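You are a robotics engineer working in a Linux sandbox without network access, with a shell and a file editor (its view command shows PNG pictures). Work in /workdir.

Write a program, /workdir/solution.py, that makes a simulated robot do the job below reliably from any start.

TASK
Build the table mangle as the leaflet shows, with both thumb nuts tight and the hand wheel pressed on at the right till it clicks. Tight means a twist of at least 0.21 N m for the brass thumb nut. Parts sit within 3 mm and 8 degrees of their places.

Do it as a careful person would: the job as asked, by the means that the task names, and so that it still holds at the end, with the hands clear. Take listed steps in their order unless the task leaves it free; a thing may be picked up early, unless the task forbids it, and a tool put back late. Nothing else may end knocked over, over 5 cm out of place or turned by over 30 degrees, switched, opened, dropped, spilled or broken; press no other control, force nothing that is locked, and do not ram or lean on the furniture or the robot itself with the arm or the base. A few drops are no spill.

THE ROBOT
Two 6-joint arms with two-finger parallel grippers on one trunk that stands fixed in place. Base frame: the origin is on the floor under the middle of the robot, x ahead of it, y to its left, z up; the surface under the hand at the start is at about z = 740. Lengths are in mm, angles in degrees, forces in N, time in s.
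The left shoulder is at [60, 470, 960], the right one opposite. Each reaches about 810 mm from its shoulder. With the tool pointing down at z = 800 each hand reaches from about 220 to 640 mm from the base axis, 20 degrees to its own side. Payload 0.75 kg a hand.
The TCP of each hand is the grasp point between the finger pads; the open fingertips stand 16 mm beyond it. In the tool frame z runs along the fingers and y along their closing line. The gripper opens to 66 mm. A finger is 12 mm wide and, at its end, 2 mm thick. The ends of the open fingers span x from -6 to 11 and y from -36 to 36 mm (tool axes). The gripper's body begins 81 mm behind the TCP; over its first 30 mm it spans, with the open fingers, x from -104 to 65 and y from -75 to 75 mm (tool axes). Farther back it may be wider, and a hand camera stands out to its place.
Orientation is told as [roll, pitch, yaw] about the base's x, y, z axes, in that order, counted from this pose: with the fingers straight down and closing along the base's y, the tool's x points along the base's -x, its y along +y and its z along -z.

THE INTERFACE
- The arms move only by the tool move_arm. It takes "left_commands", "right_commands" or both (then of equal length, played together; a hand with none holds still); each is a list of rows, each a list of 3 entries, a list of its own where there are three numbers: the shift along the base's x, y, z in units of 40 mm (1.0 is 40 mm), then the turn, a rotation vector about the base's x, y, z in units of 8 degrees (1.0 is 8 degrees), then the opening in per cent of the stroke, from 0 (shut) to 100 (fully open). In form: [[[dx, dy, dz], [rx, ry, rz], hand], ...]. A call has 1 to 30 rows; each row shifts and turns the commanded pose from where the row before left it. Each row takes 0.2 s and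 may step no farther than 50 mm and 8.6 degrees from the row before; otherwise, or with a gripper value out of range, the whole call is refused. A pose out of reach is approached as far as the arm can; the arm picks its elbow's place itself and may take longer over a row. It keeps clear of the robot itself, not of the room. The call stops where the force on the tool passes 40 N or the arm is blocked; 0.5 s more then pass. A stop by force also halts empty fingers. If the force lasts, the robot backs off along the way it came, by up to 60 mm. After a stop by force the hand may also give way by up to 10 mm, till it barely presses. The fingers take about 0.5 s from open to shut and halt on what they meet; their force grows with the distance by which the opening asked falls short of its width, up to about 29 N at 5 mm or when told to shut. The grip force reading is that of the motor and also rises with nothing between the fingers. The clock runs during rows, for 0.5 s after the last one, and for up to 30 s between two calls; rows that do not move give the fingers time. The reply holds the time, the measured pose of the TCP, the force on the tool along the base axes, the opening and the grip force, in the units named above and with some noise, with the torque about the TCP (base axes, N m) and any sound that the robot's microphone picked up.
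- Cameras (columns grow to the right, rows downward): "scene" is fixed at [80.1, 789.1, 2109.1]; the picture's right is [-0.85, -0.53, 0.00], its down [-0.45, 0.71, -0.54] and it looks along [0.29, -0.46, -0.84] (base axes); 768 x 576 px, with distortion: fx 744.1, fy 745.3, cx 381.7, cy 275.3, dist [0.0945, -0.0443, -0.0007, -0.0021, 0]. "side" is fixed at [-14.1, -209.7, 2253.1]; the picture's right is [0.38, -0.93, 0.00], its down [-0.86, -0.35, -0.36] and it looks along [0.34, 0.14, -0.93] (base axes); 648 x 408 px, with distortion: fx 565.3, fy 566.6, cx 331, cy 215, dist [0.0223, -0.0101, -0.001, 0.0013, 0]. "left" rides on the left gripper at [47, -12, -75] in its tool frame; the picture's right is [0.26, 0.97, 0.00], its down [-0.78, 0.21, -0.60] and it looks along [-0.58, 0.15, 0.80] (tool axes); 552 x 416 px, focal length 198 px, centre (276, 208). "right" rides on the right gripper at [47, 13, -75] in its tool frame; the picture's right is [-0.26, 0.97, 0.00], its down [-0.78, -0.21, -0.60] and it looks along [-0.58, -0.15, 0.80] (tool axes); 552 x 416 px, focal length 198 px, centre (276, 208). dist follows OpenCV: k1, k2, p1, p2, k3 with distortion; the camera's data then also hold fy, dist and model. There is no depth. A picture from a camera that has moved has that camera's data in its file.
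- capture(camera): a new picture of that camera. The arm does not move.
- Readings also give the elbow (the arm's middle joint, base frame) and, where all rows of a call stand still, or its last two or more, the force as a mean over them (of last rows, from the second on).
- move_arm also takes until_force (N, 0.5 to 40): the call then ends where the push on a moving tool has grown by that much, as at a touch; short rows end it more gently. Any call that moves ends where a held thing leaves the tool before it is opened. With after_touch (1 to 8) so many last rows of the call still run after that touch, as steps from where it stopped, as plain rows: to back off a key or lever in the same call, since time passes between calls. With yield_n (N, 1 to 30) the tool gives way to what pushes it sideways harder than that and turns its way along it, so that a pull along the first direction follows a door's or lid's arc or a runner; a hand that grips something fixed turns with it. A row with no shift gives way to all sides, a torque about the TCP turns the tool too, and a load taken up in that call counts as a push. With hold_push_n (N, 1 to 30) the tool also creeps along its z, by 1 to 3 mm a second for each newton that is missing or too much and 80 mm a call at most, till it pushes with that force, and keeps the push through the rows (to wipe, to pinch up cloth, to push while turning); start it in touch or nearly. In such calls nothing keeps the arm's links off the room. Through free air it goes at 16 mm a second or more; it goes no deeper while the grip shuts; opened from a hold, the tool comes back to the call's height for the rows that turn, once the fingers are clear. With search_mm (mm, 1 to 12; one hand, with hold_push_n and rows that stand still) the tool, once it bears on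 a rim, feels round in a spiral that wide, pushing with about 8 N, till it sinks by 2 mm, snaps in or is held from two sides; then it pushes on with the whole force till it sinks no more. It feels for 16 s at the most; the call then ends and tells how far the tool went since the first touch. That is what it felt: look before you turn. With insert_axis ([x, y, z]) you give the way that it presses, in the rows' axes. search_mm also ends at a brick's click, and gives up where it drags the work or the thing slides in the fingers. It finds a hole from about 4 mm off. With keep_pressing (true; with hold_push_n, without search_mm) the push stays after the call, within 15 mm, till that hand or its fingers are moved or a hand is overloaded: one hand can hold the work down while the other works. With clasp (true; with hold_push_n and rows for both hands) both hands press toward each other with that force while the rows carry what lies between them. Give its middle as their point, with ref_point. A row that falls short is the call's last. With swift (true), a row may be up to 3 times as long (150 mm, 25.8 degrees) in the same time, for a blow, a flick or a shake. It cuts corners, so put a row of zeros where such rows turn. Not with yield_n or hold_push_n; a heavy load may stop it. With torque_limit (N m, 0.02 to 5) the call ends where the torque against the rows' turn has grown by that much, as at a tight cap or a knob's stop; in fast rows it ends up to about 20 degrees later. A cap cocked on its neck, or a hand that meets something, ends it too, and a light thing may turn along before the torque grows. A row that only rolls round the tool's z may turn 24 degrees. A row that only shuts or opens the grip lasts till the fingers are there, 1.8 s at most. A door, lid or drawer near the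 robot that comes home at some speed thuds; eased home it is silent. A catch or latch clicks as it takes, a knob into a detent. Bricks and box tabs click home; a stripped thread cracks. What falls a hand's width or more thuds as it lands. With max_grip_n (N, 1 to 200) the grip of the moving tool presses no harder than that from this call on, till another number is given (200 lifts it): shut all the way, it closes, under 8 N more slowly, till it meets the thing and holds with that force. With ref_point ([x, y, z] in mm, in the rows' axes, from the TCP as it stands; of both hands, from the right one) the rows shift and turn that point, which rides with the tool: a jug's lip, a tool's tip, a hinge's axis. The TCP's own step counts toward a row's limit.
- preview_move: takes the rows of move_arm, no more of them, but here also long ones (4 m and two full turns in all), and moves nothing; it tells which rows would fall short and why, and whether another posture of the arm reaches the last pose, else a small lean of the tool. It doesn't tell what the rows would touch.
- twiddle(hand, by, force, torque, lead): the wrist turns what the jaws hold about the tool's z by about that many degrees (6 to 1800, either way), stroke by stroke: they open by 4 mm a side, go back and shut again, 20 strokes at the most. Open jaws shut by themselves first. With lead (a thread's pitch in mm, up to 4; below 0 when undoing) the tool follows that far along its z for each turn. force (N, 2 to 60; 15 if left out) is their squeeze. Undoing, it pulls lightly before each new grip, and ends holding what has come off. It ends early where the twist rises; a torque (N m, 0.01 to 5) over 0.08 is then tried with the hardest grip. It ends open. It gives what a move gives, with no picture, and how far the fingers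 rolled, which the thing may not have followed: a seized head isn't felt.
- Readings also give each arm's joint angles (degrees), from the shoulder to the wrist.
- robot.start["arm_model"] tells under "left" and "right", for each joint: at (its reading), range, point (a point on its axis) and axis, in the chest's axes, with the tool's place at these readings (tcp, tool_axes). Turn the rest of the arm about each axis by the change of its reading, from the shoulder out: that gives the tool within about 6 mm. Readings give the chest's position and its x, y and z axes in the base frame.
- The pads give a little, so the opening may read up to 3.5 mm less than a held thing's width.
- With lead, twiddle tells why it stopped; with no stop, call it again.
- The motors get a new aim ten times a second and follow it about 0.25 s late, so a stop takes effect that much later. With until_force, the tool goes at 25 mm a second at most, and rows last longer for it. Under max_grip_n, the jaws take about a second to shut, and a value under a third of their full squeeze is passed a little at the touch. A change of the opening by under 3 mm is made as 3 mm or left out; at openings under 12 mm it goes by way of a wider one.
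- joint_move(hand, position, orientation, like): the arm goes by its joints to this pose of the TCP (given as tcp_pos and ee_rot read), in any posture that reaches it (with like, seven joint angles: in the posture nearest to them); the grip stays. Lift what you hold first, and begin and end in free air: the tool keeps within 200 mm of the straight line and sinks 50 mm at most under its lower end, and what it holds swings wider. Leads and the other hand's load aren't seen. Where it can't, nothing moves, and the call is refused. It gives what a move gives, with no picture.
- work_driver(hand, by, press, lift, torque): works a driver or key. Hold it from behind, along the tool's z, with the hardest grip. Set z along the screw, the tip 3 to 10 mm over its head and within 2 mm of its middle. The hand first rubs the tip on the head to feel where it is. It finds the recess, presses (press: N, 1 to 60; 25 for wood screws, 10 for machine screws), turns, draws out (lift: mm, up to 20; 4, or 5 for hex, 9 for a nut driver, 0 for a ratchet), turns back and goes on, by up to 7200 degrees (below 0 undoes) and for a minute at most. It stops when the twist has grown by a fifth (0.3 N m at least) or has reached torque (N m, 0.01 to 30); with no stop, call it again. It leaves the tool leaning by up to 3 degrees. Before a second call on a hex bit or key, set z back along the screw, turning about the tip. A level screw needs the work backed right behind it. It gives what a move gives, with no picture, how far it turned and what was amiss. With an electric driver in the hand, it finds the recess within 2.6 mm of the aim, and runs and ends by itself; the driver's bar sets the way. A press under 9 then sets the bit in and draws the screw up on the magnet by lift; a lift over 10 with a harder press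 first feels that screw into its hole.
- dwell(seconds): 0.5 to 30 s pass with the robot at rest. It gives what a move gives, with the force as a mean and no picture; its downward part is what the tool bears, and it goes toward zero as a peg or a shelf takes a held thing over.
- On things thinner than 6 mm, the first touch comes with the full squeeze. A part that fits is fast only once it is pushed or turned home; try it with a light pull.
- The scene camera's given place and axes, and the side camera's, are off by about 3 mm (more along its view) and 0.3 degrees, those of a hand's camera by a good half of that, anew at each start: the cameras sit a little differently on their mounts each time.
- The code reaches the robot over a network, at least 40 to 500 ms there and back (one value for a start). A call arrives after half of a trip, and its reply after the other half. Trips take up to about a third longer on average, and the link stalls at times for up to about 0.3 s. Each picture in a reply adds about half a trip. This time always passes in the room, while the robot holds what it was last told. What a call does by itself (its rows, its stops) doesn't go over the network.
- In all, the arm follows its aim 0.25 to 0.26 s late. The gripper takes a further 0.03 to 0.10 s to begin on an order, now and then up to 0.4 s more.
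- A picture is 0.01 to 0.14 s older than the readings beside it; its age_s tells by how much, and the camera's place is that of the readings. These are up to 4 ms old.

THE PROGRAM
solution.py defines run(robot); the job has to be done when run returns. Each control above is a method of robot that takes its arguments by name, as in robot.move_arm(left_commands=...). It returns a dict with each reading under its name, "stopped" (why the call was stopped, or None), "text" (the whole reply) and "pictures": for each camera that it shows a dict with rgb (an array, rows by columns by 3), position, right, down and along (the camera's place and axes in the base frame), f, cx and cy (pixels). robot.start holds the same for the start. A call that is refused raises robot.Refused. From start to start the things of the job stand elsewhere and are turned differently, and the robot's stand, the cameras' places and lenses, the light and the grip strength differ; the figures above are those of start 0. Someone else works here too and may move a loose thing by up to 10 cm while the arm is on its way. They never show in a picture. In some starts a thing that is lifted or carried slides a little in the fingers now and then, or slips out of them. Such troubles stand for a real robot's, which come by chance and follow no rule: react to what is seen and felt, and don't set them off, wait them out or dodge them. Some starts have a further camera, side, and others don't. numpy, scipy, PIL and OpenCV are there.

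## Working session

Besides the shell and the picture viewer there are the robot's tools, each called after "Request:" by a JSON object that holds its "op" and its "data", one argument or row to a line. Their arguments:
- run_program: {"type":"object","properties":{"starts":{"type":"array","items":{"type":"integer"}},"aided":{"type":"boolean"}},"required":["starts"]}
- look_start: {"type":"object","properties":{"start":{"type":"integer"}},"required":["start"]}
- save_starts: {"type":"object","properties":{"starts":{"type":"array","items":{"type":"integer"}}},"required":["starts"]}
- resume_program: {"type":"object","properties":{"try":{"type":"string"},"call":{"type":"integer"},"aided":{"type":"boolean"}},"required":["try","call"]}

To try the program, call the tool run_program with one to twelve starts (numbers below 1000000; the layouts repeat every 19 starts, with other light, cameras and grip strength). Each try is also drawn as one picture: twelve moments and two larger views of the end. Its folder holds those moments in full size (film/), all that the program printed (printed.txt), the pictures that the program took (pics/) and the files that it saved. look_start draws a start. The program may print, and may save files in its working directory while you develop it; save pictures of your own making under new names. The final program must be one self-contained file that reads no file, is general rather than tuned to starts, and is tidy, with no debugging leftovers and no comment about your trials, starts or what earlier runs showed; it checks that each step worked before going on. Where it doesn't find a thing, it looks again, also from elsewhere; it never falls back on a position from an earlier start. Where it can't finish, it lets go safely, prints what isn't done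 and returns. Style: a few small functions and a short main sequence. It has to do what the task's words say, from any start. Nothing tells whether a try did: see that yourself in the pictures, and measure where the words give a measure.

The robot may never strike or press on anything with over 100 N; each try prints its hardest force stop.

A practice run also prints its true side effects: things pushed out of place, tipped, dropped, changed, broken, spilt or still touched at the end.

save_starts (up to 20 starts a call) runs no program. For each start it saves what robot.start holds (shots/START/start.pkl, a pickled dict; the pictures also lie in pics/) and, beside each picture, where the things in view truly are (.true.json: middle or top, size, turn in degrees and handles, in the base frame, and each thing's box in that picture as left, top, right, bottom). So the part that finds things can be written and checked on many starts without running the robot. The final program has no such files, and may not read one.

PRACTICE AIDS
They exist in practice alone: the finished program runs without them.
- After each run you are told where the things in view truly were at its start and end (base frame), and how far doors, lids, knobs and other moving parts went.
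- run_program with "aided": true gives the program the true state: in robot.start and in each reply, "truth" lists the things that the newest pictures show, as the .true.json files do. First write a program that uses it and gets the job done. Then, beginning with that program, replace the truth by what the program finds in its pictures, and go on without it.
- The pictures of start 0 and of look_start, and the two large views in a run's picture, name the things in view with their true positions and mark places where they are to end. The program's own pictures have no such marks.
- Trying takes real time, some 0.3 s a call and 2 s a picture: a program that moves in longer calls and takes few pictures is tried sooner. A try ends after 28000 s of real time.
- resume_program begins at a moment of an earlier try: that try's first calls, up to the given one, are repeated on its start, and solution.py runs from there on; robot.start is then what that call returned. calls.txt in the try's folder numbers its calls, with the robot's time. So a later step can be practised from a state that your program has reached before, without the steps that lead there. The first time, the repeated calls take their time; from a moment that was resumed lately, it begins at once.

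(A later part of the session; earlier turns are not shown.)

```bash
cd /workdir && cat src/k_hand.py
```

```text
# ---------------------------------------------------------------- taking and placing

# How far a part may be off, in the tool's axes: as the pads shut on it, while it stays put, and when it slides.
PINCHED, HELD = np.array([0.25, 0.7, 0.25, 1, 0.3, 1]), np.array([0.15, 0.2, 0.15, 0.4, 0.3, 0.4])
SLIPPED = np.array([3, 0.4, 3, 1, 7, 1])
OFFERED = np.array([2.5, 2.5, 2.5, 1.2, 1.2, 1.2])
PADS = shift(PAD, 0, 6)


def sight_loose(cell, arm, part, first):
    """Corrects the pose of a part that is about to be taken; returns how it has moved."""
    view, giver, before = cell.look(arm), cell.holder(part), part.pose
    screens, pivot = cell.screens(arm, part), shift(*part.middle())
    if not first:
        fit = Fit(part, [view], screens, (OFFERED if giver else LYING) / 2, pivot)
    elif giver:
        fit = best_fit(part, [view], screens, OFFERED, pivot)
    else:
        fit = fit_lying(part, part.pose, [view], screens, ROUGHLY_LYING)
    cell.note('loose', part, view, fit)
    if fit.score < 0.45 * part.clearness or norm(fit.body.middle() - part.middle()) > 8:
        if not giver:
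            part.lose()
        raise Trouble(f'the {part.name} was not where it had been')
    part.pose = fit.pose
    return part.pose @ inv(before)


def retrace(part, view, screens):
    part.tracing = Body(trace(view, part, screens), part.in_tool)


def sight_pinched(cell, arm):
    """Measures how the shut fingers have lined the part up, and keeps its looks for later pictures."""
    part, view = arm.load, cell.look(arm)
    screens = cell.screens(arm, part)
    fit = Fit(part, [view], screens, PINCHED, view.tool() @ PADS)
    cell.note('held', part, view, fit)
    part.pose, part.in_tool = fit.pose, inv(view.tool()) @ fit.pose
    retrace(part, view, screens)


def find_swung(part, view, screens):
    """Looks whether a held part has swung round between the pads."""
    pivot = view.tool() @ PADS
    bodies = [Body(part.shape, pivot @ turn(Y, a) @ inv(pivot) @ part.pose) for a in range(-60, 61, 15)]
    fit = max((best_fit(body, [view], screens, 1.3 * SLIPPED, pivot) for body in bodies), key=lambda fit: fit.score * fit.met)
    if fit.score > 0.5 * part.clearness and fit.met > len(part.tracing.shape.points) / 2:
        part.pose, part.in_tool = fit.pose, inv(view.tool()) @ fit.pose
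        retrace(part, view, screens)


def sight_held(cell, arm, at_frame=False):
    """Measures how the part has moved in the hand and, at the frame, where the hand truly is."""
    part, view = arm.load, cell.look(arm)
    screens, traced = cell.screens(arm, part), Body(part.tracing.shape, view.tool() @ part.tracing.pose)
    if view.shows(carry(traced.pose, traced.shape.points), screens).sum() > 0.6 * len(traced.shape.points):
        fit = cautious_fit(traced, [view], screens, HELD, SLIPPED, view.tool() @ PADS, (3, 2, 1.5, 1.5))
        cell.note('held', part, view, fit)
        if fit.score > 0.25 * part.clearness:
            moved = PADS @ pose_of(fit.step) @ inv(PADS)
            part.in_tool, part.tracing.pose = moved @ part.in_tool, moved @ part.tracing.pose
        else:
            find_swung(part, view, screens)
    if at_frame:
        before = view.pose
        cell.note('frame', cell.frame, view, cell.register(view))
        arm.drift = view.pose @ inv(before) @ arm.drift


def sight_from_aside(cell, arm):
    """Has the other hand's camera measure where the load is, against the frame."""
    part, other = arm.load, cell.other(arm)
    cell.things()
    with contextlib.suppress(NoWay):
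        view = cell.go_look(other, carry(part.pose, part.shape.skin(15)), (160, 240))
        cell.note('frame', cell.frame, view, cell.register(view))
        fit = best_fit(part, [view], cell.screens(other, part), OFFERED, shift(*part.middle()))
        cell.note('aside', part, view, fit)
        if fit.score > 0.5 * part.clearness:
            part.in_tool = inv(arm.tool()) @ fit.pose
    cell.park(other)


def grasp(cell, part, move):
    """Goes to the part, looks at it again and shuts the fingers on it."""
    arm, goal, part.pose = move.arm, move.way[-1] @ move.grip, move.way[-1]
    arm.set_fingers(move.width + WIDE)
    cell.travel(arm, arm.joints(goal @ shift(z=-BACK_OFF), move.bend))
    seen = sight_loose(cell, arm, part, True) @ goal
    if norm(step_between(goal, seen)) > 9:
        raise Trouble(f'the {part.name} lies otherwise than was thought')
    cell.note('settle', arm.settle(seen @ shift(z=-BACK_OFF), ROUGH))
    arm.glide(seen @ shift(z=-4))
    cell.note('glide', step_between(arm.tool(), seen @ shift(z=-4)))
    seen = sight_loose(cell, arm, part, False) @ seen
    cell.note('settle', arm.settle(seen))
    arm.set_fingers(0, max_grip_n=part.squeeze)
    cell.note('width', arm.width, move.width, arm.reply[arm.hand + '_grip_force'], step_between(arm.tool(), seen))
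    if not -4 < arm.width - move.width < 3:
        arm.set_fingers(move.width + WIDE)
        arm.glide(arm.tool() @ shift(z=-BACK_OFF))
        raise Trouble(f'the fingers missed the {part.name}')
    if giver := cell.holder(part):
        in_giver, giver.load = inv(giver.tool()) @ part.pose, None
        giver.read(arm.reply)
        part.pose = giver.tool() @ in_giver
    arm.load, part.in_tool, part.held_width = part, inv(arm.tool()) @ part.pose, move.width
    part.in_tool[1, 3] -= (part.in_tool @ move.grip)[1, 3]
    sight_pinched(cell, arm)


def let_go(cell, arm, spare):
    """Opens the fingers and draws the hand back along them."""
    cell.things()
    part, arm.load = arm.load, None
    arm.drive([arm.q])
    arm.set_fingers(part.held_width + spare)
    arm.glide(arm.tool() @ shift(z=-BACK_OFF))


def take(cell, part, move):
    cell.park(cell.other(move.arm))
    grasp(cell, part, move)
    move.arm.glide(shift(z=30) @ move.arm.tool())
    sight_held(cell, move.arm)


def hand_over(cell, part, move):
    giver, taker = move.arm, move.taker.arm
    cell.park(taker)
    cell.travel(giver, giver.joints(move.way[-1] @ move.grip, move.bend))
    giver.settle(move.way[-1] @ move.grip, ROUGH)
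    sight_held(cell, giver)
    width = part.held_width
    grasp(cell, part, move.taker._replace(way=[giver.load_pose()]))
    giver.set_fingers(width + WIDE)
    giver.glide(giver.tool() @ shift(z=-BACK_OFF))
    cell.park(giver)
    sight_held(cell, taker)


def lay(cell, part, move):
    arm = move.arm
    cell.travel(arm, arm.joints(move.way[0] @ move.grip, move.bend))
    sight_held(cell, arm)
    goal = move.way[-1] @ inv(part.in_tool)
    arm.glide(shift(z=6) @ goal)
    arm.glide(shift(z=-4) @ goal, 4)
    cell.note('lay', step_between(goal, arm.tool()))
    let_go(cell, arm, WIDE)
    part.pose = move.way[-1]


def fetch(cell, part, ways):
    """Gets the part into a hand that can put it in; returns that move."""
    for _ in range(10):
        for lost in [lost for lost in cell.parts if lost.pose is None]:
            find_again(cell, lost)
        if part.shape in ROLLERS:
            bring_near(cell, part)
        move = route(cell, part, ways)[0]
        cell.note('move', move)
        if move.kind == 'put':
            return move
        {'take': take, 'pass': hand_over, 'lay': lay}[move.kind](cell, part, move)
    raise Trouble(f'no good grip on the {part.name}')


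def misfit(part, pose, goal, axis):
    """How far a corner of the part at the pose is off the goal at most, across the axis and along it."""
    off = carry(pose, part.shape.corners) - carry(goal, part.shape.corners)
    return norm(np.cross(off, axis), axis=1).max(), abs(off @ axis).max()


def approach(cell, arm, near, gate, axis):
    """Brings the load to the gate in small steps, so that the joints stay wound the same way.

    Returns the shift by which the arm has to be led to get there."""
    part, lead = arm.load, np.eye(4)
    for gain, tolerance in zip((0.7, 0.4, 0.3, 0.2), np.array([0.6, 0.8, 1, 1.3]) * part.play):
        arm.glide(lead @ near @ inv(part.in_tool))
        for share in (0.4, 0.7, 1):
            arm.drive([arm.joints(lead @ stepped(near, share * step_between(near, gate)) @ inv(part.in_tool))])
        pose = arm.load_pose()
        cell.note('approach', step_between(gate, pose), lead[:3, 3])
        if misfit(part, pose, gate, axis)[0] < tolerance or arm.strain(arm.q) > MOST_STRAIN:
            break
        lead = shift(*np.clip(gain * (gate - pose)[:3, 3], -3, 3)) @ lead
    return lead


def nudge(cell, arm, axis, hardest):
    """Stops steering and only pushes along the axis, ever harder; returns whether the hand got on."""
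    start = arm.tool()
    for push in np.arange(1.5, hardest, 2.5):
        arm.drive([arm.joints(shift(*axis) @ arm.tool())], push=push * axis)
        cell.note('nudge', push, step_between(start, arm.tool()), arm.force)
        if (arm.tool() - start)[:3, 3] @ axis > 2:
            return True
    arm.drive([arm.q])
    return False


def slide(cell, arm, start, end):
    """Steps the load along a line till it is at the end or stuck; returns how far it still has to go."""
    free, back = arm.force, step_between(end, start)
    length, axis = norm(back[:3]), -unit(back[:3])
    aim = left = (end - arm.load_pose())[:3, 3] @ axis
    while left > 0.7:
        if left - aim < (3 if (free - arm.force) @ axis > 4 else 14):
            aim = min(aim, left + 2) - (min(8, left - 10) if 12 < left < length - 11 else 2)
            arm.drive([arm.joints(stepped(end, back * aim / length) @ inv(arm.load.in_tool))])
        elif nudge(cell, arm, axis, 15 if 3 < left < length - 20 else 7 * (arm.load.play < 2)):
            off = (end - arm.load_pose())[:3, 3]
            aim = off @ axis
            end = shift(*aim * axis - off) @ end
        else:
            break
        left = (end - arm.load_pose())[:3, 3] @ axis
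        cell.note('slide', round(left, 1), round(aim, 1), step_between(end, arm.load_pose()), arm.force - free)
    return left


def slide_in(cell, arm, gate, end):
    """Returns whether the load got to the end; for a bearing it will do to be well within its slot."""
    left = slide(cell, arm, gate, end)
    if arm.load.shape is BEARING and left < (gate - end)[2, 3] - 25:
        end = shift(z=left) @ end
    elif left > 3.5:
        return False
    sight_held(cell, arm, at_frame=True)
    cell.note('misfit', np.array(misfit(arm.load, arm.load_pose(), end, unit((end - gate)[:3, 3]))))
    return max(misfit(arm.load, arm.load_pose(), end, unit((end - gate)[:3, 3]))) < 6


def pushing(arm, force):
    """A level force with that component; what the waist cannot give of it comes from stretching the arm."""
    out = (arm.tool()[:3, 3] - shoulder(arm.hand)) * [1, 1, 0]
    excess = abs(np.cross(out, force)[2]) / 1000 / MOST_WAIST_TORQUE
    return force if excess < 1 else (force + out * (excess - 1) * (force @ force) / (out @ force)) / excess


def press_on(cell, arm, gate, end):
    """Steps the load on, pushing ever harder where it is held up; returns whether it snapped in."""
    part, axis = arm.load, unit(end[:3, 3] - gate[:3, 3])
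    arm.heard, depth, aim, push = '', 0, 0, 0
    for _ in range(90):
        aim = (depth if push else max(aim, depth)) + 1.3
        try:
            arm.drive([arm.joints(shift(*aim * axis) @ gate @ inv(part.in_tool))], push=pushing(arm, push * axis))
        except Stopped:
            push = min(push, 15)
        off = (arm.load_pose() - gate)[:3, 3]
        cell.note('press', push, round(aim, 1), off, arm.force, arm.heard)
        if arm.heard or depth < 12 and (push > 7 or norm(np.cross(off, axis)) > 3.5):
            break
        if off @ axis < aim - (0.9 if push else 2.5):
            push = push + 1.5 if push < 37 else 15
        depth = max(depth, off @ axis)
    arm.drive([arm.q])
    return 'snap' in arm.heard


def withdraw(cell, arm, to, axis):
    """Draws the load back along the axis, as far as the pose; returns whether it came free."""
    pose = arm.load_pose()
    depth = (pose - to)[:3, 3] @ axis
    return depth < 1 or slide(cell, arm, shift(*20 * axis) @ pose, shift(*-depth * axis) @ pose) < 10


def check_grip(cell, part, move):
    sight_held(cell, move.arm, at_frame=True)
    if norm(step_between(move.grip, inv(part.in_tool)) / [7, 7, 7, 12, 12, 12]) > 1:
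        raise Trouble(f'the {part.name} has shifted in the fingers')


def insert(cell, part, move):
    """Brings the part along its way; where it catches at the gate, it looks again and tries a little to the sides."""
    arm, (hover, gate, end) = move.arm, move.way
    axis = unit(end[:3, 3] - gate[:3, 3])
    near = stepped(gate, 11 * step_between(gate, hover) / norm(hover[:3, 3] - gate[:3, 3]))
    cell.travel(arm, arm.joints(hover @ move.grip, move.bend))
    check_grip(cell, part, move)
    arm.settle(hover @ inv(part.in_tool), ROUGH, point=part.in_tool)
    arm.glide(near @ inv(part.in_tool))
    across = unit(np.cross(axis, arm.tool()[:3, :3] @ SIGHT_LINE + [0.01, 0.02, 0]))
    for k, (depth, side) in enumerate(((0, 0), (0, 0), (0, 0), (1.5, 0), (-1.5, 0), (0, 1.5), (0, -1.5), (3, 0), (-3, 0))):
        check_grip(cell, part, move)
        if k == 1 and part.shape.radius > 100:
            sight_from_aside(cell, arm)
        aside = shift(*depth * np.cross(axis, across) + side * across)
        aside = approach(cell, arm, aside @ near, aside @ gate, axis) @ aside
        with contextlib.suppress(Stopped):
            if (press_on if part.shape is WHEEL else slide_in)(cell, arm, aside @ gate, aside @ end):
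                return
        cell.note('poke')
        if not withdraw(cell, arm, near, axis):
            return
    raise Trouble(f'the {part.name} does not go in')


def fit_seated(cell, view, part, seat):
    """Whether the view shows the part at the seat."""
    part.pose = min((seat @ T for T in part.turns), key=lambda T: norm(step_between(part.pose, T)[3:]))
    cell.note('frame', cell.frame, view, cell.register(view))
    screens = cell.screens(cell.arms[view.hand], part)
    fit = Fit(part, [view], screens, np.array([1.5, 1.5, 2.5, 3, 3, 3]), shift(*part.middle()), (5, 3, 2, 2))
    cell.note('seat', part, view, fit)
    return fit.score > 0.4 * part.clearness and norm(fit.step[:3]) < 3.5 and norm(fit.step[3:]) < 8


def is_seated(cell, arm, part, seat):
    """Looks whether the part sits at the seat; if it does not seem so, again from elsewhere."""
    if fit_seated(cell, cell.look(arm), part, seat):
        return True
    points = carry(part.pose, part.shape.skin(5 + part.shape.radius / 10))
    views = (cell.go_look(arm, points, (130, 200), flattest=15, steepest=55) for _ in range(2))
    return any(fit_seated(cell, view, part, seat) for view in views)


def put_down(cell):
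    """Lays what a hand holds on the table. That part has to be looked for anew, like one that has slipped out."""
    for arm in cell.arms.values():
        if part := arm.load:
            arm.set_fingers(0)
            if arm.width > max(part.held_width - 5, 1.2):
                ways = [(3 * any_side, [shift(z=30) @ place, place])
                        for any_side in (False, True) for place in free_places(cell, part, any_side)[:16]]
                lay(cell, part, fetch(cell, part, ways))
            else:
                print(f'the {part.name} slipped out of the fingers')
                part.pose, arm.load = arm.load_pose(), None
            part.lose()


def mount(cell, part, ways, seat):
    """Puts the part in its seat; after any trouble on the way, it begins anew."""
    patience = 8
    while patience > 0:
        try:
            put_down(cell)
            move = fetch(cell, part, ways)
            insert(cell, part, move)
            let_go(cell, move.arm, NARROW)
            part.seated = is_seated(cell, move.arm, part, seat)
            if part.seated:
                return
            part.lose()
            raise Trouble(f'the {part.name} does not sit right')
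        except Trouble as trouble:
            print(trouble)
            patience -= 3 if isinstance(trouble, Stopped) else 1
            if isinstance(trouble, NoWay) and part.pose is not None and not cell.holder(part):
                part.lose()
    raise Trouble(f'the {part.name} is not in its place')
```

```bash
cd /workdir && cat src/e_vision.py
```

```text
# ---------------------------------------------------------------- seeing

# Colours beside the table's: centre and spread of log(R/G), log(B/G) and log(G).
COLOURS = {'green': ((-0.52, -0.16, -1.0), (0.22, 0.2, 1.0)),
           'red': ((1.1, -0.13, -1.7), (0.5, 0.35, 1.5)),
           'wood': ((0.37, -0.46, -1.1), (0.19, 0.24, 1.3)),
           'brass': ((0.36, -1.22, -0.8), (0.38, 0.4, 1.3)),
           'black': ((-0.02, 0.1, -1.8), (0.15, 0.18, 0.75)),
           'grey': ((-0.05, 0.13, -0.9), (0.1, 0.09, 0.55)),
           'tin': ((0.0, 0.14, -0.6), (0.14, 0.08, 0.8))}
Tracing = collections.namedtuple('Tracing', 'points normals inner')


def sample(image, pixels):
    """Interpolated values at an array of pixel rows."""
    return cv2.remap(image, pixels.astype(np.float32), None, cv2.INTER_LINEAR, borderMode=cv2.BORDER_REPLICATE)


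class Camera:
    """A hand camera at a pose of the tool, with the fingers before it."""

    def __init__(self, arm, tool):
        self.focal, self.centre, self.in_tool, self.width = arm.focal, arm.centre, arm.camera_in_tool(), arm.width
        self.pose = tool @ self.in_tool

    def tool(self):
        return self.pose @ inv(self.in_tool)

    def eye(self):
        return self.pose[:3, 3]

    def pixels(self, points):
        local = carry(inv(self.pose), points)
        return self.focal * local[..., :2] / np.maximum(local[..., 2:], 1e-3) + self.centre

    def rays(self, pixels):
        """Rays of unit depth through the pixels."""
        return np.c_[(pixels - self.centre) / self.focal, np.ones(len(pixels))] @ self.pose[:3, :3].T

    def shows(self, points, others=()):
        """Which points lie in the picture, hidden neither by the hand nor by other bodies."""
        pixels = self.pixels(points)
        seen = (pixels > 4).all(1) & (pixels < 2 * self.centre - [5, 28]).all(1)
        for body in [Body(FINGER, T) for T in finger_poses(self.tool(), self.width)] + list(others):
            i = np.flatnonzero(seen)
            rays, to = points[i] - self.eye(), body.middle() - self.eye()
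            i = i[norm(np.cross(unit(rays), to), axis=1) < body.shape.radius]
            if len(i):
                seen[i] = body.cast(self.eye(), points[i] - self.eye())[0] > 0.995
        return seen


def camera_pose(picture):
    T = shift(*picture['position'])
    T[:3, :3] = Rotation.from_matrix(np.transpose([picture[k] for k in ('right', 'down', 'along')])).as_matrix()
    return T


class View(Camera):
    """A picture of a hand camera."""

    def __init__(self, arm, picture):
        super().__init__(arm, arm.tool())
        self.hand, self.q, self.rgb = arm.hand, arm.q, np.float32(picture['rgb'])
        self.as_read = inv(forward(self.hand, self.q)) @ camera_pose(picture)
        self.pose = arm.drift @ self.pose_with(arm.errors)
        self.tones, self.shares = None, {}

    def pose_with(self, errors):
        """The camera's pose, given the arm's errors: those of the joints, the camera's mount and the base."""
        return shift(*errors[12:]) @ forward(self.hand, self.q + errors[:6]) @ self.as_read @ pose_of(errors[6:12])

    def balance(self, table, usual):
        """Takes the table's colour in this picture as the measure for all colours."""
        spots = carry(table, np.array(list(itertools.product(range(-220, 160, 8), range(-450, 450, 8), [0]))))
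        logs = np.log(cv2.GaussianBlur(self.rgb, (0, 0), 0.6) + 6)
        tones = np.dstack([logs[..., 0] - logs[..., 1], logs[..., 2] - logs[..., 1], logs[..., 1]])
        found = sample(tones, np.vstack([self.pixels(spots[self.shows(spots)]), self.centre])[None])[0]
        found = found[found[:, 2] > np.percentile(found[:, 2], 90) - 0.4]
        level = np.median(found, axis=0) if len(found) > 100 else np.zeros(3)
        if usual is not None:
            level = np.r_[usual[:2], level[2] if abs(level - usual)[:2].max() < 0.05 and len(found) > 100 else usual[2]]
        self.tones = np.float32(tones - level)
        return level

    def share(self, colour):
        """How much each pixel looks like the colour, from 0 to 1."""
        if colour not in self.shares:
            centre, spread = np.float32(COLOURS[colour])
            self.shares[colour] = 1 / (1 + (((self.tones - centre) / spread) ** 2).sum(2) ** 3 / 8)
        return self.shares[colour]


def outline(view, body, others, reach):
    """Edge samples that the view should show: model points, pixels, outward normals, inner colours."""
    shape, eye = body.shape, view.eye()
    if isinstance(shape, Tracing):
        points, normals, inner = (column[view.shows(carry(body.pose, shape.points), others)] for column in shape)
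        return points, view.pixels(carry(body.pose, points)), normals, inner
    sight = carry(inv(body.pose), eye[None]) - shape.points
    a, b = (sight * shape.face_a).sum(1) > 0, (sight * shape.face_b).sum(1) > 0
    i = np.flatnonzero((a != b) | (a & b & shape.sharp))
    points = carry(body.pose, shape.points[i])
    depth = (points - eye) @ view.pose[:3, 2]
    keep = (depth > 20) & (body.cast(eye, points - eye)[0] > 1 - 0.4 / norm(points - eye, axis=1))
    i, points, depth = i[keep], points[keep], depth[keep, None]
    pixels = view.pixels(points)
    normals = unit(view.pixels(points + shape.along[i] @ body.pose[:3, :3].T * 0.1) - pixels)[:, ::-1] * [1, -1]
    (t1, c1, n1), (t2, c2, n2) = (body.cast(eye, view.rays(pixels + s * normals)) for s in (1.2, -1.2))
    jump = abs(np.minimum(t1, 999) - np.minimum(t2, 999)) > 0.07 * depth[:, 0]
    keep = (c1 != c2) | jump | ((c1 != '') & ((n1 * n2).sum(1) < 0.85)) | (shape.edge_colour[i] == 'hole')
    normals[t1 < t2] *= -1
    inner = np.where(c1 == c2, '', np.where(t1 < t2, c1, c2))
    for s in (-min(reach, 3) - 1, 0, 2):
        keep[keep] = view.shows((eye + depth * view.rays(pixels + s * normals))[keep], others)
    i = i[keep]
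    out, rim = unit(shape.face_a[i] + shape.face_b[i]), unit(np.cross(shape.along[i], sight[i]))
    out = np.where((a != b)[i, None], rim * np.sign((rim * out).sum(1, keepdims=True)), out)
    points = shape.cores[i] + shape.rounding[i] * out
    return points, view.pixels(carry(body.pose, points)), normals[keep], inner[keep]


def find_edges(view, pixels, normals, inner, reach):
    """Distance along each normal to the edge in the picture, and whether there is one.

    Far-reaching searches go by the colour inside, near ones by any change."""
    steps = np.arange(-reach - 1, reach + 1.01, 0.5)
    lines = pixels[:, None] + steps[:, None] * normals[:, None]
    profile = sample(view.rgb, lines)
    strength = norm(profile[:, 2:] - profile[:, :-2], axis=2) / np.sqrt(4 * profile.mean((1, 2)) + 1)[:, None]
    if reach > 3:
        strength[inner == ''] = 0
        for colour in set(inner) & set(COLOURS):
            share = sample(view.share(colour), lines[inner == colour])
            strength[inner == colour] = 4 * (share[:, :-2] - share[:, 2:])
    steps = steps[1:-1]
    best = np.clip((strength * np.exp(-0.5 * (steps / reach) ** 2)).argmax(1), 1, len(steps) - 2)
    a, b, c = (strength[np.arange(len(best)), best + k] for k in (-1, 0, 1))
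    offset = steps[best] + 0.25 * np.clip((a - c) / np.minimum(a - 2 * b + c, -1e-6), -2, 2)
    return offset, (b >= a) & (b >= c) & (b > 0.4)


def trace(view, body, others):
    """The body's edges just as the view shows them; they can stand for its shape while it moves little before the camera."""
    points, pixels, normals, inner = outline(view, body, others, 2)
    offset, found = find_edges(view, pixels, normals, inner, 2)
    depth = carry(inv(view.pose) @ body.pose, points)[:, 2:]
    points = carry(inv(body.pose), view.eye() + depth * view.rays(pixels + offset[:, None] * normals))
    return Tracing(points[found], normals[found], inner[found])


class Fit:
    """Moves a body so that its edges meet those in the views.

    doubt tells how far it may be off in shift and turn, along the axes of the pose pivot."""

    def __init__(self, body, views, others, doubt, pivot, reaches=(3, 2, 2), step=np.zeros(6)):
        self.pivot, self.step = pivot, step
        self.body = Body(body.shape, pivot @ pose_of(step) @ inv(pivot) @ body.pose)
        self.prior = self.weight = np.diag(1 / np.maximum(doubt, 1e-3) ** 2)
        self.expected, self.score = 0, 0
        for reach in reaches:
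            matches = [m for m in (self.match(view, others, reach) for view in views) if m]
            for _ in range(3):
                self.improve(matches, reach)
                self.body.pose = self.pivot @ pose_of(self.step) @ inv(self.pivot) @ body.pose
            self.expected = sum(m[4] for m in matches)
            self.met = sum((abs(self.misses(*m[:4])) < reach / 2).sum() for m in matches)
            self.score = self.met / (self.expected + 10)
        self.pose = self.body.pose

    def match(self, view, others, reach):
        points, pixels, normals, inner = outline(view, self.body, others, reach)
        if len(points) > 5:
            offset, found = find_edges(view, pixels, normals, inner, reach)
            return view, points[found], normals[found], (pixels + offset[:, None] * normals)[found], len(points)

    def misses(self, view, points, normals, targets):
        return ((targets - view.pixels(carry(self.body.pose, points))) * normals).sum(1)

    def improve(self, matches, reach):
        """One robust Gauss-Newton step."""
        self.weight, pull = self.prior.copy(), -self.prior @ self.step
        for view, points, normals, targets, count in matches:
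            miss, world = self.misses(view, points, normals, targets), carry(self.body.pose, points)
            local = carry(inv(view.pose), world)
            slope = np.c_[normals, -(normals * local[:, :2]).sum(1) / local[:, 2]] * view.focal / local[:, 2:]
            slope = slope @ view.pose[:3, :3].T @ self.pivot[:3, :3]
            J = np.c_[slope, np.radians(np.cross(carry(inv(self.pivot), world) - self.step[:3], slope))]
            w = 1 / (1 + (miss / (0.3 * reach)) ** 2) / (0.3 * reach) ** 2 / max(1, count / 40)
            self.weight += J.T @ (J * w[:, None])
            pull += J.T @ (miss * w)
        self.step = self.step + np.linalg.solve(self.weight, pull)


def best_fit(body, views, others, doubt, pivot, reaches=(3, 3, 2, 2)):
    """Like Fit, but begun from the most promising of many trial steps."""
    random, starts = np.random.default_rng(0), [np.zeros(6)]
    outlines = [(view, *outline(view, body, others, 3)) for view in views]
    outlines = [(view, *(a[::len(a) // 120 + 1] for a in arrays)) for view, *arrays in outlines if len(arrays[0]) > 5]

    def merit(steps):
        poses, total = pivot @ pose_of(steps) @ inv(pivot) @ body.pose, -0.004 * ((steps / doubt) ** 2).sum(1)
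        for view, points, _, normals, inner in outlines:
            within, beyond = (view.pixels(carry(poses, points)) + s * normals for s in (-1.8, 1.8))
            fit = np.tanh(norm(np.sqrt(sample(view.rgb, within)) - np.sqrt(sample(view.rgb, beyond)), axis=2) / 2)
            for colour in set(inner) & set(COLOURS):
                a, b = (sample(view.share(colour), pixels[:, inner == colour]) for pixels in (within, beyond))
                fit[:, inner == colour] += 0.7 * (a - b) + 0.3 * a
            total += fit.mean(1) / len(outlines)
        return total

    steps = random.normal(size=(1500, 6)) * doubt
    steps = steps[np.argsort(-merit(steps))[:25]]
    for scale in (0.25, 0.1):
        trials = steps[:, None] + random.normal(size=(len(steps), 40, 6)) * doubt * scale
        merits = merit(trials.reshape(-1, 6)).reshape(len(steps), -1)
        steps = trials[np.arange(len(steps)), merits.argmax(1)][np.argsort(-merits.max(1))]
    for step in steps:
        if len(starts) < 4 and all(norm((step - start) / doubt) > 0.8 for start in starts[1:]):
            starts.append(step)
    fits = [Fit(body, views, others, doubt, pivot, reaches, step) for step in starts]
    return max(fits, key=lambda fit: fit.score + 0.5 * merit(fit.step[None])[0])


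def cautious_fit(body, views, others, usual, wide, pivot, reaches=(3, 2, 2)):
    """A fit within the usual doubt, unless one within the wide doubt is clearly better."""
    near, far = Fit(body, views, others, usual, pivot, reaches), best_fit(body, views, others, wide, pivot, reaches)
    return far if far.score > 1.15 * near.score and far.met > 1.15 * near.met + 6 else near


def cover(body, view, doubt, random):
    """The camera's pose, up to far off the view's, at which the body's outline encloses its colour best."""
    colour, steps = body.shape.colours[0], np.zeros((1, 6))
    points, _, normals, inner = outline(view, body, [], 3)
    chosen = random.permutation(np.flatnonzero(inner == colour))[:200]
    if len(chosen) < 20:
        return view.pose
    points, normals = carry(inv(view.pose) @ body.pose, points[chosen]), normals[chosen]
    for scale, blur, keep in ((1, 5, 100), (0.3, 3.5, 40), (0.15, 2.5, 15), (0.07, 1.5, 1)):
        steps = steps[random.integers(len(steps), size=3000)] + random.normal(size=(3000, 6)) * doubt * scale
        share, pixels = cv2.GaussianBlur(view.share(colour), (0, 0), blur), view.pixels(carry(view.pose @ pose_of(steps), points))
        merit = (sample(share, pixels - blur * normals) - sample(share, pixels + blur * normals)).mean(1)
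        steps = steps[np.argsort(0.002 * ((steps / doubt) ** 2).sum(1) - merit)[:keep]]
    return view.pose @ inv(pose_of(steps[0]))


def evidence(body, view, others):
    """How many more of the body's edges and colours the view shows than chance would."""
    _, pixels, normals, inner = outline(view, body, others, 2)
    if not len(pixels):
        return 0
    offset, found = find_edges(view, pixels, normals, inner, 2)
    shares = [sample(view.share(colour), (pixels - 1.2 * normals)[None, inner == colour])
              for colour in set(inner) & set(COLOURS)]
    return (found & (abs(offset) < 1.3)).sum() - 0.35 * len(pixels) + sum((share - 0.5).sum() for share in shares)


def plan_view(shape, rest):
    """Points on top of the resting shape that have its main colour, and points around it."""
    body, corners = Body(shape, rest), carry(rest, shape.corners)
    low, high = corners.min(0), corners.max(0)
    spacing, margin = np.prod((high - low)[:2]) ** 0.5 / 8, 0.3 * high[2] + 2
    axes = [np.arange(a - margin - spacing, b + margin + 2 * spacing, spacing) for a, b in zip(low[:2], high[:2])]
    grid = np.array(list(itertools.product(*[a - a.mean() + m for a, m in zip(axes, (low + high) / 2)], [0])))
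    eye = np.array([0, 0, 1e5])
    depth, colour, _ = body.cast(eye, grid - eye)
    distance = norm(grid[:, None] - grid[colour != ''], axis=2).min(1)
    inside = colour == shape.colours[0]
    ring = grid[(distance > margin + spacing / 2) & (distance <= margin + 1.5 * spacing)]
    return eye + depth[inside, None] * (grid[inside] - eye), ring + [0, 0, high[2] / 2]


def spot(view, shape, rest, places, others):
    """Poses on the table at which the resting shape would cover its colour best, with that measure."""
    share, (inside, ring) = view.share(shape.colours[0]), plan_view(shape, rest)
    anchor = inside[norm(inside - inside.mean(0), axis=1).argmin()]
    places = places + [0, 0, anchor[2]]
    places = places[sample(share, view.pixels(places)) > 0.4]
    places = places[view.shows(places, others)]
    for body in others:
        places = places[body.shape.gap(carry(inv(body.pose), places), 10) > 6]
    if not len(places):
        return []
    turns = turn(Z, np.arange(0, 360, 15 if shape.radius < 70 else 7.5)) @ shift(*-anchor)
    scores = np.array([sample(share, view.pixels(places[:, None] + carry(T, inside))).mean(1)
                       - sample(share, view.pixels(places[:, None] + carry(T, ring))).mean(1) for T in turns])
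    found = []
    while len(found) < 3 and scores.max() > 0.25:
        k, i = np.unravel_index(scores.argmax(), scores.shape)
        found.append((scores[k, i], shift(*places[i]) @ turns[k] @ rest))
        scores[:, norm(places - places[i], axis=1) < shape.radius] = 0
    return found
```

```bash
cd /workdir && cat src/g_parts.py src/h_cell.py
```

```text
# ---------------------------------------------------------------- how parts are held and where they go

PAD = 3  # the middle of the pads, along the tool's x


class Part(Body):
    """A loose part.

    Its turns are the rotations that leave it the same, its look-alikes those that nearly do. Its play is how far
    it may be off as it enters its seat, its clearness how well its edges show, its squeeze the grip it bears."""

    def __init__(self, name, shape, turns, *grips, weight=0, play=1.2, clearness=1, squeeze=200, look_alikes=(0,)):
        super().__init__(shape)
        self.name, self.turns, self.look_alikes = name, np.array(turns), turn(Z, look_alikes)
        self.weight, self.play, self.clearness, self.squeeze = weight, play, clearness, squeeze
        self.lifting_reach = 730 - 27 * weight
        self.rests = [shift(z=28), shift(z=20)] if shape in ROLLERS else resting_poses(shape)
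        self.in_tool, self.tracing, self.held_width = None, None, 0
        self.seated, self.last_seen, self.turns_done = False, None, 0
        poses, widths, costs = map(np.array, zip(*itertools.chain(*grips)))
        free = hand_gap('left', poses, np.minimum(widths + 10, STROKE), [Body(shape, np.eye(4))], 5) > 2
        self.grips, self.widths, self.costs = poses[free], widths[free], costs[free]

    def lose(self):
        self.last_seen, self.pose = self.middle(), None

    def all_grips(self):
        """Pose, width and cost of each grip, and the room that the hand needs with it."""
        return self.grips, self.widths, self.costs, np.full(len(self.grips), 1.5)


def resting_poses(shape):
    """The different poses in which the shape can lie on a table, the upright one first."""
    centre = np.average([hull.points.mean(0) for hull in shape.hulls], 0, [hull.volume for hull in shape.hulls])
    planes = ConvexHull(np.vstack([hull.points for hull in shape.hulls])).equations
    downs, heights, rests = planes[:, :3], -planes @ np.r_[centre, 1], {}
    stable = ((downs @ downs.T) * heights[:, None] < heights + 0.01).all(1) & (heights < 30)
    for i in sorted(np.flatnonzero(stable), key=lambda i: downs[i] @ [-0.01, 0, 1]):
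        if all(abs(heights[i] - height) > 0.02 for height in rests):
            tipped = Rotation.align_vectors([0, 0, -1], downs[i])[0].as_rotvec(degrees=True)
            rests[heights[i]] = pose_of(np.r_[0, 0, heights[i], tipped]) @ shift(*-centre)
    return list(rests.values())


def pinches(axis, width, spots, depths=((5, 0), (10, 0.5)), spins=(0,)):
    """Tool pose, width and cost of each way to pinch along the axis, at each spot (x, y, z, cost)."""
    facing = (turn(Z, -90), np.eye(4), turn(X, 90))[axis]
    return [(turn(Z, spin) @ shift(x, y, z) @ facing @ turn(Y, lean) @ turn(Z, roll) @ shift(-PAD, 0, -depth),
             width, cost + extra)
            for (x, y, z, cost), (depth, extra), spin in itertools.product(spots, depths, spins)
            for lean in np.arange(0, 360, 6) for roll in (0, 180)]


def along_y(x, z, places, cost=0):
    """Spots along a long part; they cost more away from its middle."""
    return [(x, y, z, cost + (y / 35) ** 2) for y in places]


def hand_gap(hand, tools, widths, bodies, far):
    """Least distance of the hand from the bodies, at each tool pose and opening."""
    return np.min([gaps(shape, poses, bodies, spacing, far) for shape, poses, spacing in hand_pieces(hand, tools, widths)], axis=0)


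def make_parts():
    half, upright, lying = turn(Z, [0, 180]), turn(Z, np.arange(0, 360, 10)), turn(Y, np.arange(0, 360, 8))
    middle, pan, board = (-30, -15, 0, 15, 30), (-55, -35, -15, 0, 15, 35, 55), (-45, -25, 0, 25, 45)
    crosswise = pinches(X, 35.7, along_y(0, 12.5, (-10.5, 10.5), 3), ((5, 0),))
    pairs = [part for _ in range(2) for part in (
        Part('bearing', BEARING, half, pinches(Y, 25, [(0, 0, 10, 0), (-9, 0, 13, 0.4), (-12, 0, 19, 0.9)]), crosswise, play=2.5),
        Part('pressure block', BLOCK, half, pinches(Y, 25, [(0, 0, 12.5, 0), (-9, 0, 12.5, 0.5)]), crosswise, play=2.5),
        Part('buffer', BUFFER, [*upright, *(upright @ shift(z=24.4) @ turn(Y, 180))],
             pinches(Y, 21.6, [(0, 0, 14, 0), (0, 0, 19, 0.6)], spins=(0, 5)),
             pinches(Z, 24.4, [(0, 0, 12.2, 4)], ((11, 0),)), play=1.5, squeeze=10),
        Part('thumb nut', NUT, upright, pinches(Y, 27, [(0, 0, 12, 0)]), pinches(Y, 27, [(0, 0, 7.5, 4)], ((13, 0),)),
             pinches(Z, 17.1, [(0, 0, 8.5, 4)], ((9, 0),))))]
    return [Part('cream roller', CREAM_ROLLER, [*lying, *(half[1] @ lying)], pinches(X, 40, along_y(0, 0, middle)), weight=4, play=3),
            Part('grey roller', GREY_ROLLER, lying, pinches(X, 40, along_y(0, 0, middle)), weight=3.5, play=3, look_alikes=(0, 180)),
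            Part('top bar', BAR, half, pinches(X, 16, along_y(0, 18, middle)), pinches(Z, 7.7, along_y(-18, 3.8, middle, 0.5)),
                 weight=1.5),
            Part('hand wheel', WHEEL, half[:1], pinches(Y, 23.4, [(0, 0, 13, 0), (0, 0, 14.5, 0.5)], ((14, 0),), range(0, 360, 90)),
                 weight=0.7, look_alikes=range(0, 360, 10)),
            Part('drip pan', PAN, half, pinches(X, 1.2, along_y(-28.1, 16, pan)), pinches(X, 57.4, along_y(0, 15, pan, 0.5)),
                 play=3, clearness=0.75),
            Part('feed board', BOARD, half, pinches(X, 41.6, along_y(0, 8, board), ((11, 0),)),
                 pinches(Z, 11.5, along_y(-8, 5.8, board)), weight=0.7, play=1.5),
            *pairs]


def way_down(seat, gate, above, short=0):
    """Poses of a part that is lowered to its seat: clear of it, about to enter, and where it is let go."""
    return [shift(z=height) @ seat for height in (above, gate, short)]


def pan_ways():
    """From the front; with its far side raised, the hand needs less reach."""
    tipped = [(a / 12, shift(-29, 0, 12) @ turn(Y, -a) @ shift(29)) for a in (0, 8, 16, 24)]
    return [(cost, [shift(-105, 0, 45) @ T, shift(z=12) @ T, T]) for cost, T in tipped]


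def slide_ways(side, floor, shorts):
    """Down between the posts; where the arm cannot follow all the way, the part slides the rest."""
    return [(short / 12 + (short > 80), way_down(shift(0, 95 * side, floor), 168.8 - floor, 186 - floor, short)) for short in shorts]


def buffer_ways(block):
    return [(short / 4, way_down(block @ shift(z=19.5), 27.3, 45, short)) for short in (0, 4, 8, 12)]


def roller_ways(height, gate):
    return [(abs(roll) / 30, [shift(z=218) @ turn(Y, roll), shift(z=gate) @ turn(Y, roll * (gate > 150)), shift(z=height)])
            for roll in (0, -20, 20)]


def bar_ways():
    return [(abs(a) / 6, way_down(shift(z=166.3 + 0.5 * abs(a)) @ turn(Y, a), 27, 42)) for a in (0, -5, 5, -10, 10)]


def nut_ways(side):
    return [(0, way_down(shift(-19.5 * side, 95 * side, 181.3), 12.5, 32))]


def board_ways():
    tipped = [(a / 6 + short / 8, shift(-52, 0, 67.6 + 0.2 * a) @ turn(Y, a), short) for a in (0, 4, 8) for short in (0, 4, 8)]
    return [(cost, [shift(-20, 0, 38) @ T, shift(z=19) @ T, shift(z=short) @ T]) for cost, T, short in tipped]


def wheel_ways(seat):
    return [(0, [seat @ shift(z=out) @ turn(Z, spin) for out in (42, 21, 0)]) for spin in range(0, 360, 10)]
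# ---------------------------------------------------------------- the work cell

PARKED = np.array([0, -10, 75, 0, 100, 0.0])
ERROR_DOUBT = np.array([1.3, 0.7, 0.7, 3.5, 1.8, 4, 1.2, 1.2, 2.2, 0.15, 0.15, 0.15, 2.2, 2.2, 1.5])
SIGHT_DOUBT, GUESS_DOUBT = np.repeat([0.5, 0.15], 3), np.repeat([18, 4], 3)


class Cell:
    """Both arms and what is known of the things around them."""

    def __init__(self, robot):
        self.robot, self.random = robot, np.random.default_rng(0)
        self.arms = {hand: Arm(robot, hand) for hand in SIDE}
        self.frame, self.table, self.leaflet, self.rest = Body(FRAME), Body(TABLE), Body(LEAFLET), Body(REST)
        self.parts, self.sightings, self.unseen, self.rest_home = make_parts(), [], [], None

    def note(self, *_):
        pass

    def other(self, arm):
        return self.arms['left' if arm.hand == 'right' else 'right']

    def holder(self, part):
        return next((arm for arm in self.arms.values() if arm.load is part), None)

    def things(self, *without):
        """The bodies on the table whose place is known."""
        for arm in self.arms.values():
            if arm.load:
                arm.load.pose = arm.load_pose()
        bodies = [self.frame, self.leaflet, self.rest, *self.parts]
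        return [body for body in bodies if body.pose is not None and body not in without]

    def screens(self, arm, *without):
        """The bodies that may hide something from the arm's camera."""
        return self.things(*without) + self.other(arm).bodies()

    def room(self, arm, q, width=None, far=25, with_other=True):
        """Least distance of the arm and its load from all else, for each row of joint angles."""
        pieces = arm.pieces(q, arm.width if width is None else width)
        fixed = self.things(arm.load) + [self.table, PLATFORM] + self.unseen
        others = self.other(arm).bodies() if with_other else []
        least = [gaps(shape, poses, fixed, spacing, far) for shape, poses, spacing in pieces]
        least += [gaps(shape, poses, others, 25, far + 15) - 15 for shape, poses, _ in pieces]
        if arm.load:
            carried = arm.tool(q) @ arm.load.in_tool
            least.append(gaps(arm.load.shape, carried, fixed + others, 5, far))
            least.append(gaps(arm.load.shape, inv(pieces[1][1]) @ carried, [Body(FORE_LINK, np.eye(4))], 12, far))
        return np.min(least, axis=0)

    def is_free(self, arm, a, b, margin):
        """Whether the arm keeps its distance on the straight way between two rows of joint angles."""
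        q = fill_in([a, *stages(a, b)], 14)
        if b[1] < a[1] - 1 and arm.strain(q).max() > max(MOST_STRAIN, arm.strain(a) + 0.03):
            return False
        need = min(margin, self.room(arm, q[[0, -1]], far=margin + 3).min() - 2)
        return all((self.room(arm, q[k::4], far=margin + 1) > need).all() for k in range(min(4, len(q))))

    def way_out(self, arm, q, margin):
        """Joint angles at which the arm has more room, the tool having gone straight there from q."""
        tool, start = arm.tool(q), self.room(arm, q[None], far=margin)[0]
        if start >= margin:
            return q
        usual = np.array([[0, 0, 1], -tool[:3, 2]])
        directions = unit(np.vstack([usual, usual.mean(0) + 0.5 * self.random.normal(size=(30, 3))]))
        tools = np.tile(tool, (len(directions), 17, 1, 1))
        tools[..., :3, 3] += directions[:, None] * np.arange(0, 170, 10)[:, None]
        ways = arm.joints(tools, q[4])
        room = self.room(arm, np.nan_to_num(ways).reshape(-1, 6), far=margin).reshape(len(ways), -1)
        fine = (room > start - 1) & (leeway(ways) > min(leeway(q) - 1, 2))
        merit = room - np.cumsum(np.where(fine, 0.1 + 1 / np.maximum(room, 1), np.inf), axis=1)
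        return ways[np.unravel_index(merit.argmax(), merit.shape)]

    def corners(self, arm, start, goal, margin):
        """The corners of a free way between two rows of joint angles."""
        outs, ins = [start], [goal]
        if self.is_free(arm, start, goal, margin):
            return ins
        for k in range(60):
            for known, end in ((outs, start), (ins, goal)):
                q = self.raised(end, k)
                if self.room(arm, q[None], far=margin)[0] >= margin and self.is_free(arm, end, q, margin):
                    known.append(q)
                    if self.is_free(arm, outs[-1], ins[-1], margin):
                        return outs[1:][-1:] + ins[1:][-1:] + [goal]
        raise NoWay(f'no free way for the {arm.hand} arm')

    def travel(self, arm, goal, margin=20):
        """Takes the arm to the joint angles: straight out of a tight place, and straight into one."""
        if np.isnan(goal).any():
            raise NoWay(f'the {arm.hand} arm cannot reach that far')
        arm.drift = np.eye(4)
        start, end = (self.way_out(arm, q, margin + 2) for q in (arm.q, goal))
        corners = self.corners(arm, start, end, margin)
        if abs(start - arm.q).max() > 0.1:
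            arm.glide(arm.tool(start), 14)
        for a, b in itertools.pairwise([start, *corners]):
            for q in stages(a, b):
                arm.swing(q)
        if abs(end - goal).max() > 0.1:
            arm.glide(arm.tool(goal), 14)

    def raised(self, q, k):
        """Joint angles above and behind q; farther off and more random as k grows."""
        lift = 6 + 3 * min(k, 8)
        q = q + [0, -lift, 0.3 * lift, 0, 0, 0] + self.random.normal(size=6) * min(max(k - 2, 0), 15)
        q[4] = np.clip(q[4], -95, 115) if abs(q[4]) > 12 else np.copysign(12, q[4])
        return np.clip(q, [-100, -55, 20, -165, -95, -165], [100, 68, 150, 165, 115, 165])

    def park(self, arm):
        if abs(arm.q - PARKED).max() > 8:
            self.travel(arm, PARKED)

    def viewpoints(self, arm, target, distances, count=1500, steepest=85, flattest=25):
        """Joint angles at which the camera looks at the target point from about those distances."""
        u = self.random.uniform
        aim = turn(Z, u(0, 360, count)) @ turn(Y, 90 + u(flattest, steepest, count))
        aim[:, :3, 3] = target - aim[:, :3, 2] * u(*distances, (count, 1))
        cameras = aim @ turn(Z, u(0, 360, count)) @ turn(X, u(-25, -5, count))
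        q = arm.joints(cameras @ inv(arm.camera_in_tool()), 1)
        return q[leeway(q) > 4]

    def go_look(self, arm, points, distances, cost=None, margin=25, without=(), **limits):
        """Moves the camera to where it sees most of the points, and takes a picture."""
        q = self.viewpoints(arm, points.mean(0), distances, **limits)
        costs = cost(q) if cost else norm((q - arm.q) * [1.5, 1.5, 1, 0.7, 0.7, 0.5], axis=1) / 400
        order = np.argsort(costs)[:120]
        order = order[self.room(arm, q[order], far=margin + 1) > margin][:25]
        if not len(order):
            raise NoWay(f'no place for the {arm.hand} camera to look from')
        screens = self.screens(arm, *without)
        best = min(order, key=lambda i: costs[i] - Camera(arm, arm.tool(q[i])).shows(points, screens).mean())
        self.travel(arm, q[best], min(margin, 15 + margin / 2))
        return self.look(arm)

    def look(self, arm):
        """Takes a picture, once the arm has come to rest."""
        for _ in range(5):
            view = View(arm, self.robot.capture(camera=arm.hand)['pictures'][arm.hand])
            if norm((view.as_read - arm.mount)[:3, 3]) < 0.7:
                break
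            arm.read(self.robot.dwell(seconds=1))
        arm.mount = stepped(arm.mount, 0.1 * step_between(arm.mount, view.as_read))
        arm.table_tone = view.balance(self.table.pose, arm.table_tone)
        return view

    def register(self, view, rough=False):
        """Corrects the view's pose by the frame's edges in it."""
        given = self.frame, [view], self.screens(self.arms[view.hand], self.frame)
        if rough:
            fit = Fit(*given, GUESS_DOUBT, view.pose, (8, 6, 4, 3, 3, 2, 2))
        else:
            fit = cautious_fit(*given, 1.5 * SIGHT_DOUBT, 2 * SIGHT_DOUBT, view.pose)
        view.pose = self.frame.pose @ inv(fit.pose) @ view.pose
        return fit

    def calibrate(self):
        """Finds the arms' errors and the frame's pose that best explain all sightings of the frame."""
        def misses(x):
            frame = shift(*x[:3]) @ turn(Z, x[3])
            errors = dict(zip(self.arms, x[4:].reshape(2, -1)))
            out = [root @ step_between(np.eye(4), seen @ inv(frame) @ view.pose_with(errors[view.hand]))
                   for view, seen, root in self.sightings]
            return np.concatenate([*out, [x[2] - 740], x[4:] / np.tile(ERROR_DOUBT, 2)])

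        pose = self.frame.pose
        x = np.r_[pose[:3, 3], step_between(np.eye(4), pose)[5], np.ravel([a.errors for a in self.arms.values()])]
        for loss in ('linear', 'soft_l1'):
            x = least_squares(misses, x, loss=loss, f_scale=2, max_nfev=5, x_scale='jac').x
        self.frame.pose = shift(*x[:3]) @ turn(Z, x[3])
        self.table.pose = self.frame.pose
        for arm, errors in zip(self.arms.values(), x[4:].reshape(2, -1)):
            arm.errors = errors

    def sight_frame(self, view):
        """Adds a picture of the frame to the calibration, if two fits from different guesses agree."""
        guess, fits = view.pose, []
        for k in range(10):
            view.pose = fits[-1][2] if k % 2 else guess
            view.pose = cover(self.frame, view, GUESS_DOUBT * (1 + k / 8), self.random)
            fit = self.register(view, rough=True)
            fits = sorted([*fits, (fit.score, k, view.pose, fit)])
            if k and fits[-2][0] > 0.52 and norm(step_between(fits[-1][2], fits[-2][2]) / SIGHT_DOUBT) < 2:
                _, _, view.pose, fit = fits[-1]
                root = np.linalg.cholesky(inv(inv(fit.weight) + np.diag(SIGHT_DOUBT ** 2))).T
                self.sightings.append((view, inv(view.pose) @ self.frame.pose, root))
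                self.calibrate()
                break
        self.note('sight', view.hand, round(fits[-1][0], 2), len(fits), len(self.sightings))

    def spot_frame(self, views):
        """First guess of the frame's pose: where its shape covers the most green."""
        places = np.array(list(itertools.product(range(450, 760, 10), range(-150, 300, 10), [740])))
        points = FRAME.skin(25)
        ring = carry(shift(-10), box(-90, 90, -155, 155, 0, 0))
        ring = np.vstack([np.linspace(ring[a], ring[b], 12) for a, b in ((0, 2), (2, 6), (6, 4), (4, 0))])
        green = sum(sign * sample(view.share('green'), view.pixels(places[:, None] + cloud)).mean(1)
                    for view in views for sign, cloud in ((1, points), (-1, ring)))
        self.frame.pose = self.table.pose = shift(*places[green.argmax()])
        return green.max() / len(views)

    def survey_frame(self, arm):
        """Looks at the frame in postures that differ as much as they can; from afar till the arm's errors are known."""
        points, been = carry(self.frame.pose, FRAME.skin(25)), [arm.q]

        def sameness(q):
            spread = norm((q[:, None] - np.array(been)) * [2, 1.5, 1, 0.8, 1, 0.5], axis=2)
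            return -np.minimum(spread.min(1), 110) / 150 + spread[:, -1] / 800

        for _ in range(16):
            known = sum(view.hand == arm.hand for view, _, _ in self.sightings)
            if known > 8:
                return
            margin = max(35, 80 - 13 * known)
            self.sight_frame(self.go_look(arm, points, (130 + 1.5 * margin, 270 + margin), sameness, margin, [self.frame]))
            been.append(arm.q)
        raise Trouble(f'the {arm.hand} camera does not show the frame clearly')

    def overview(self, arm, y):
        """A picture of the table around y, from high above its near edge."""
        points = np.array(list(itertools.product(range(380, 760, 60), range(y - 150, y + 151, 50), [760])))

        def slant(q):
            eye = (arm.tool(q) @ arm.camera_in_tool())[:, :3, 3]
            return norm(eye[:, :2] - [420, y], axis=1) / 600 + norm(q - arm.q, axis=1) / 1200
        return self.go_look(arm, points, (370, 450), slant, flattest=50)

    def find_frame(self):
        """Finds the frame and learns from it how far the arms' readings are off."""
        self.table.pose = shift(590, 0, 740)
        self.unseen = [Body(Shape(any=[box(330, 900, -600, 700, 700, 950), box(720, 999, -600, 700, 700, 1050)]), np.eye(4))]
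        left, right = self.arms.values()
        self.park(right)
        views = []
        for y in (100, 0, 200, 300):
            views.append(self.overview(left, y))
            self.spot_frame(views)
            self.sight_frame(views[-1])
            if self.sightings:
                break
        else:
            raise Trouble('the frame was not found')
        self.unseen = [Body(shape, self.frame.pose) for shape in (Shape(any=[box(-260, 300, -600, 600, 0, 50)]), LEAFLET_ZONE)]
        self.survey_frame(left)
        self.park(left)
        self.survey_frame(right)
```

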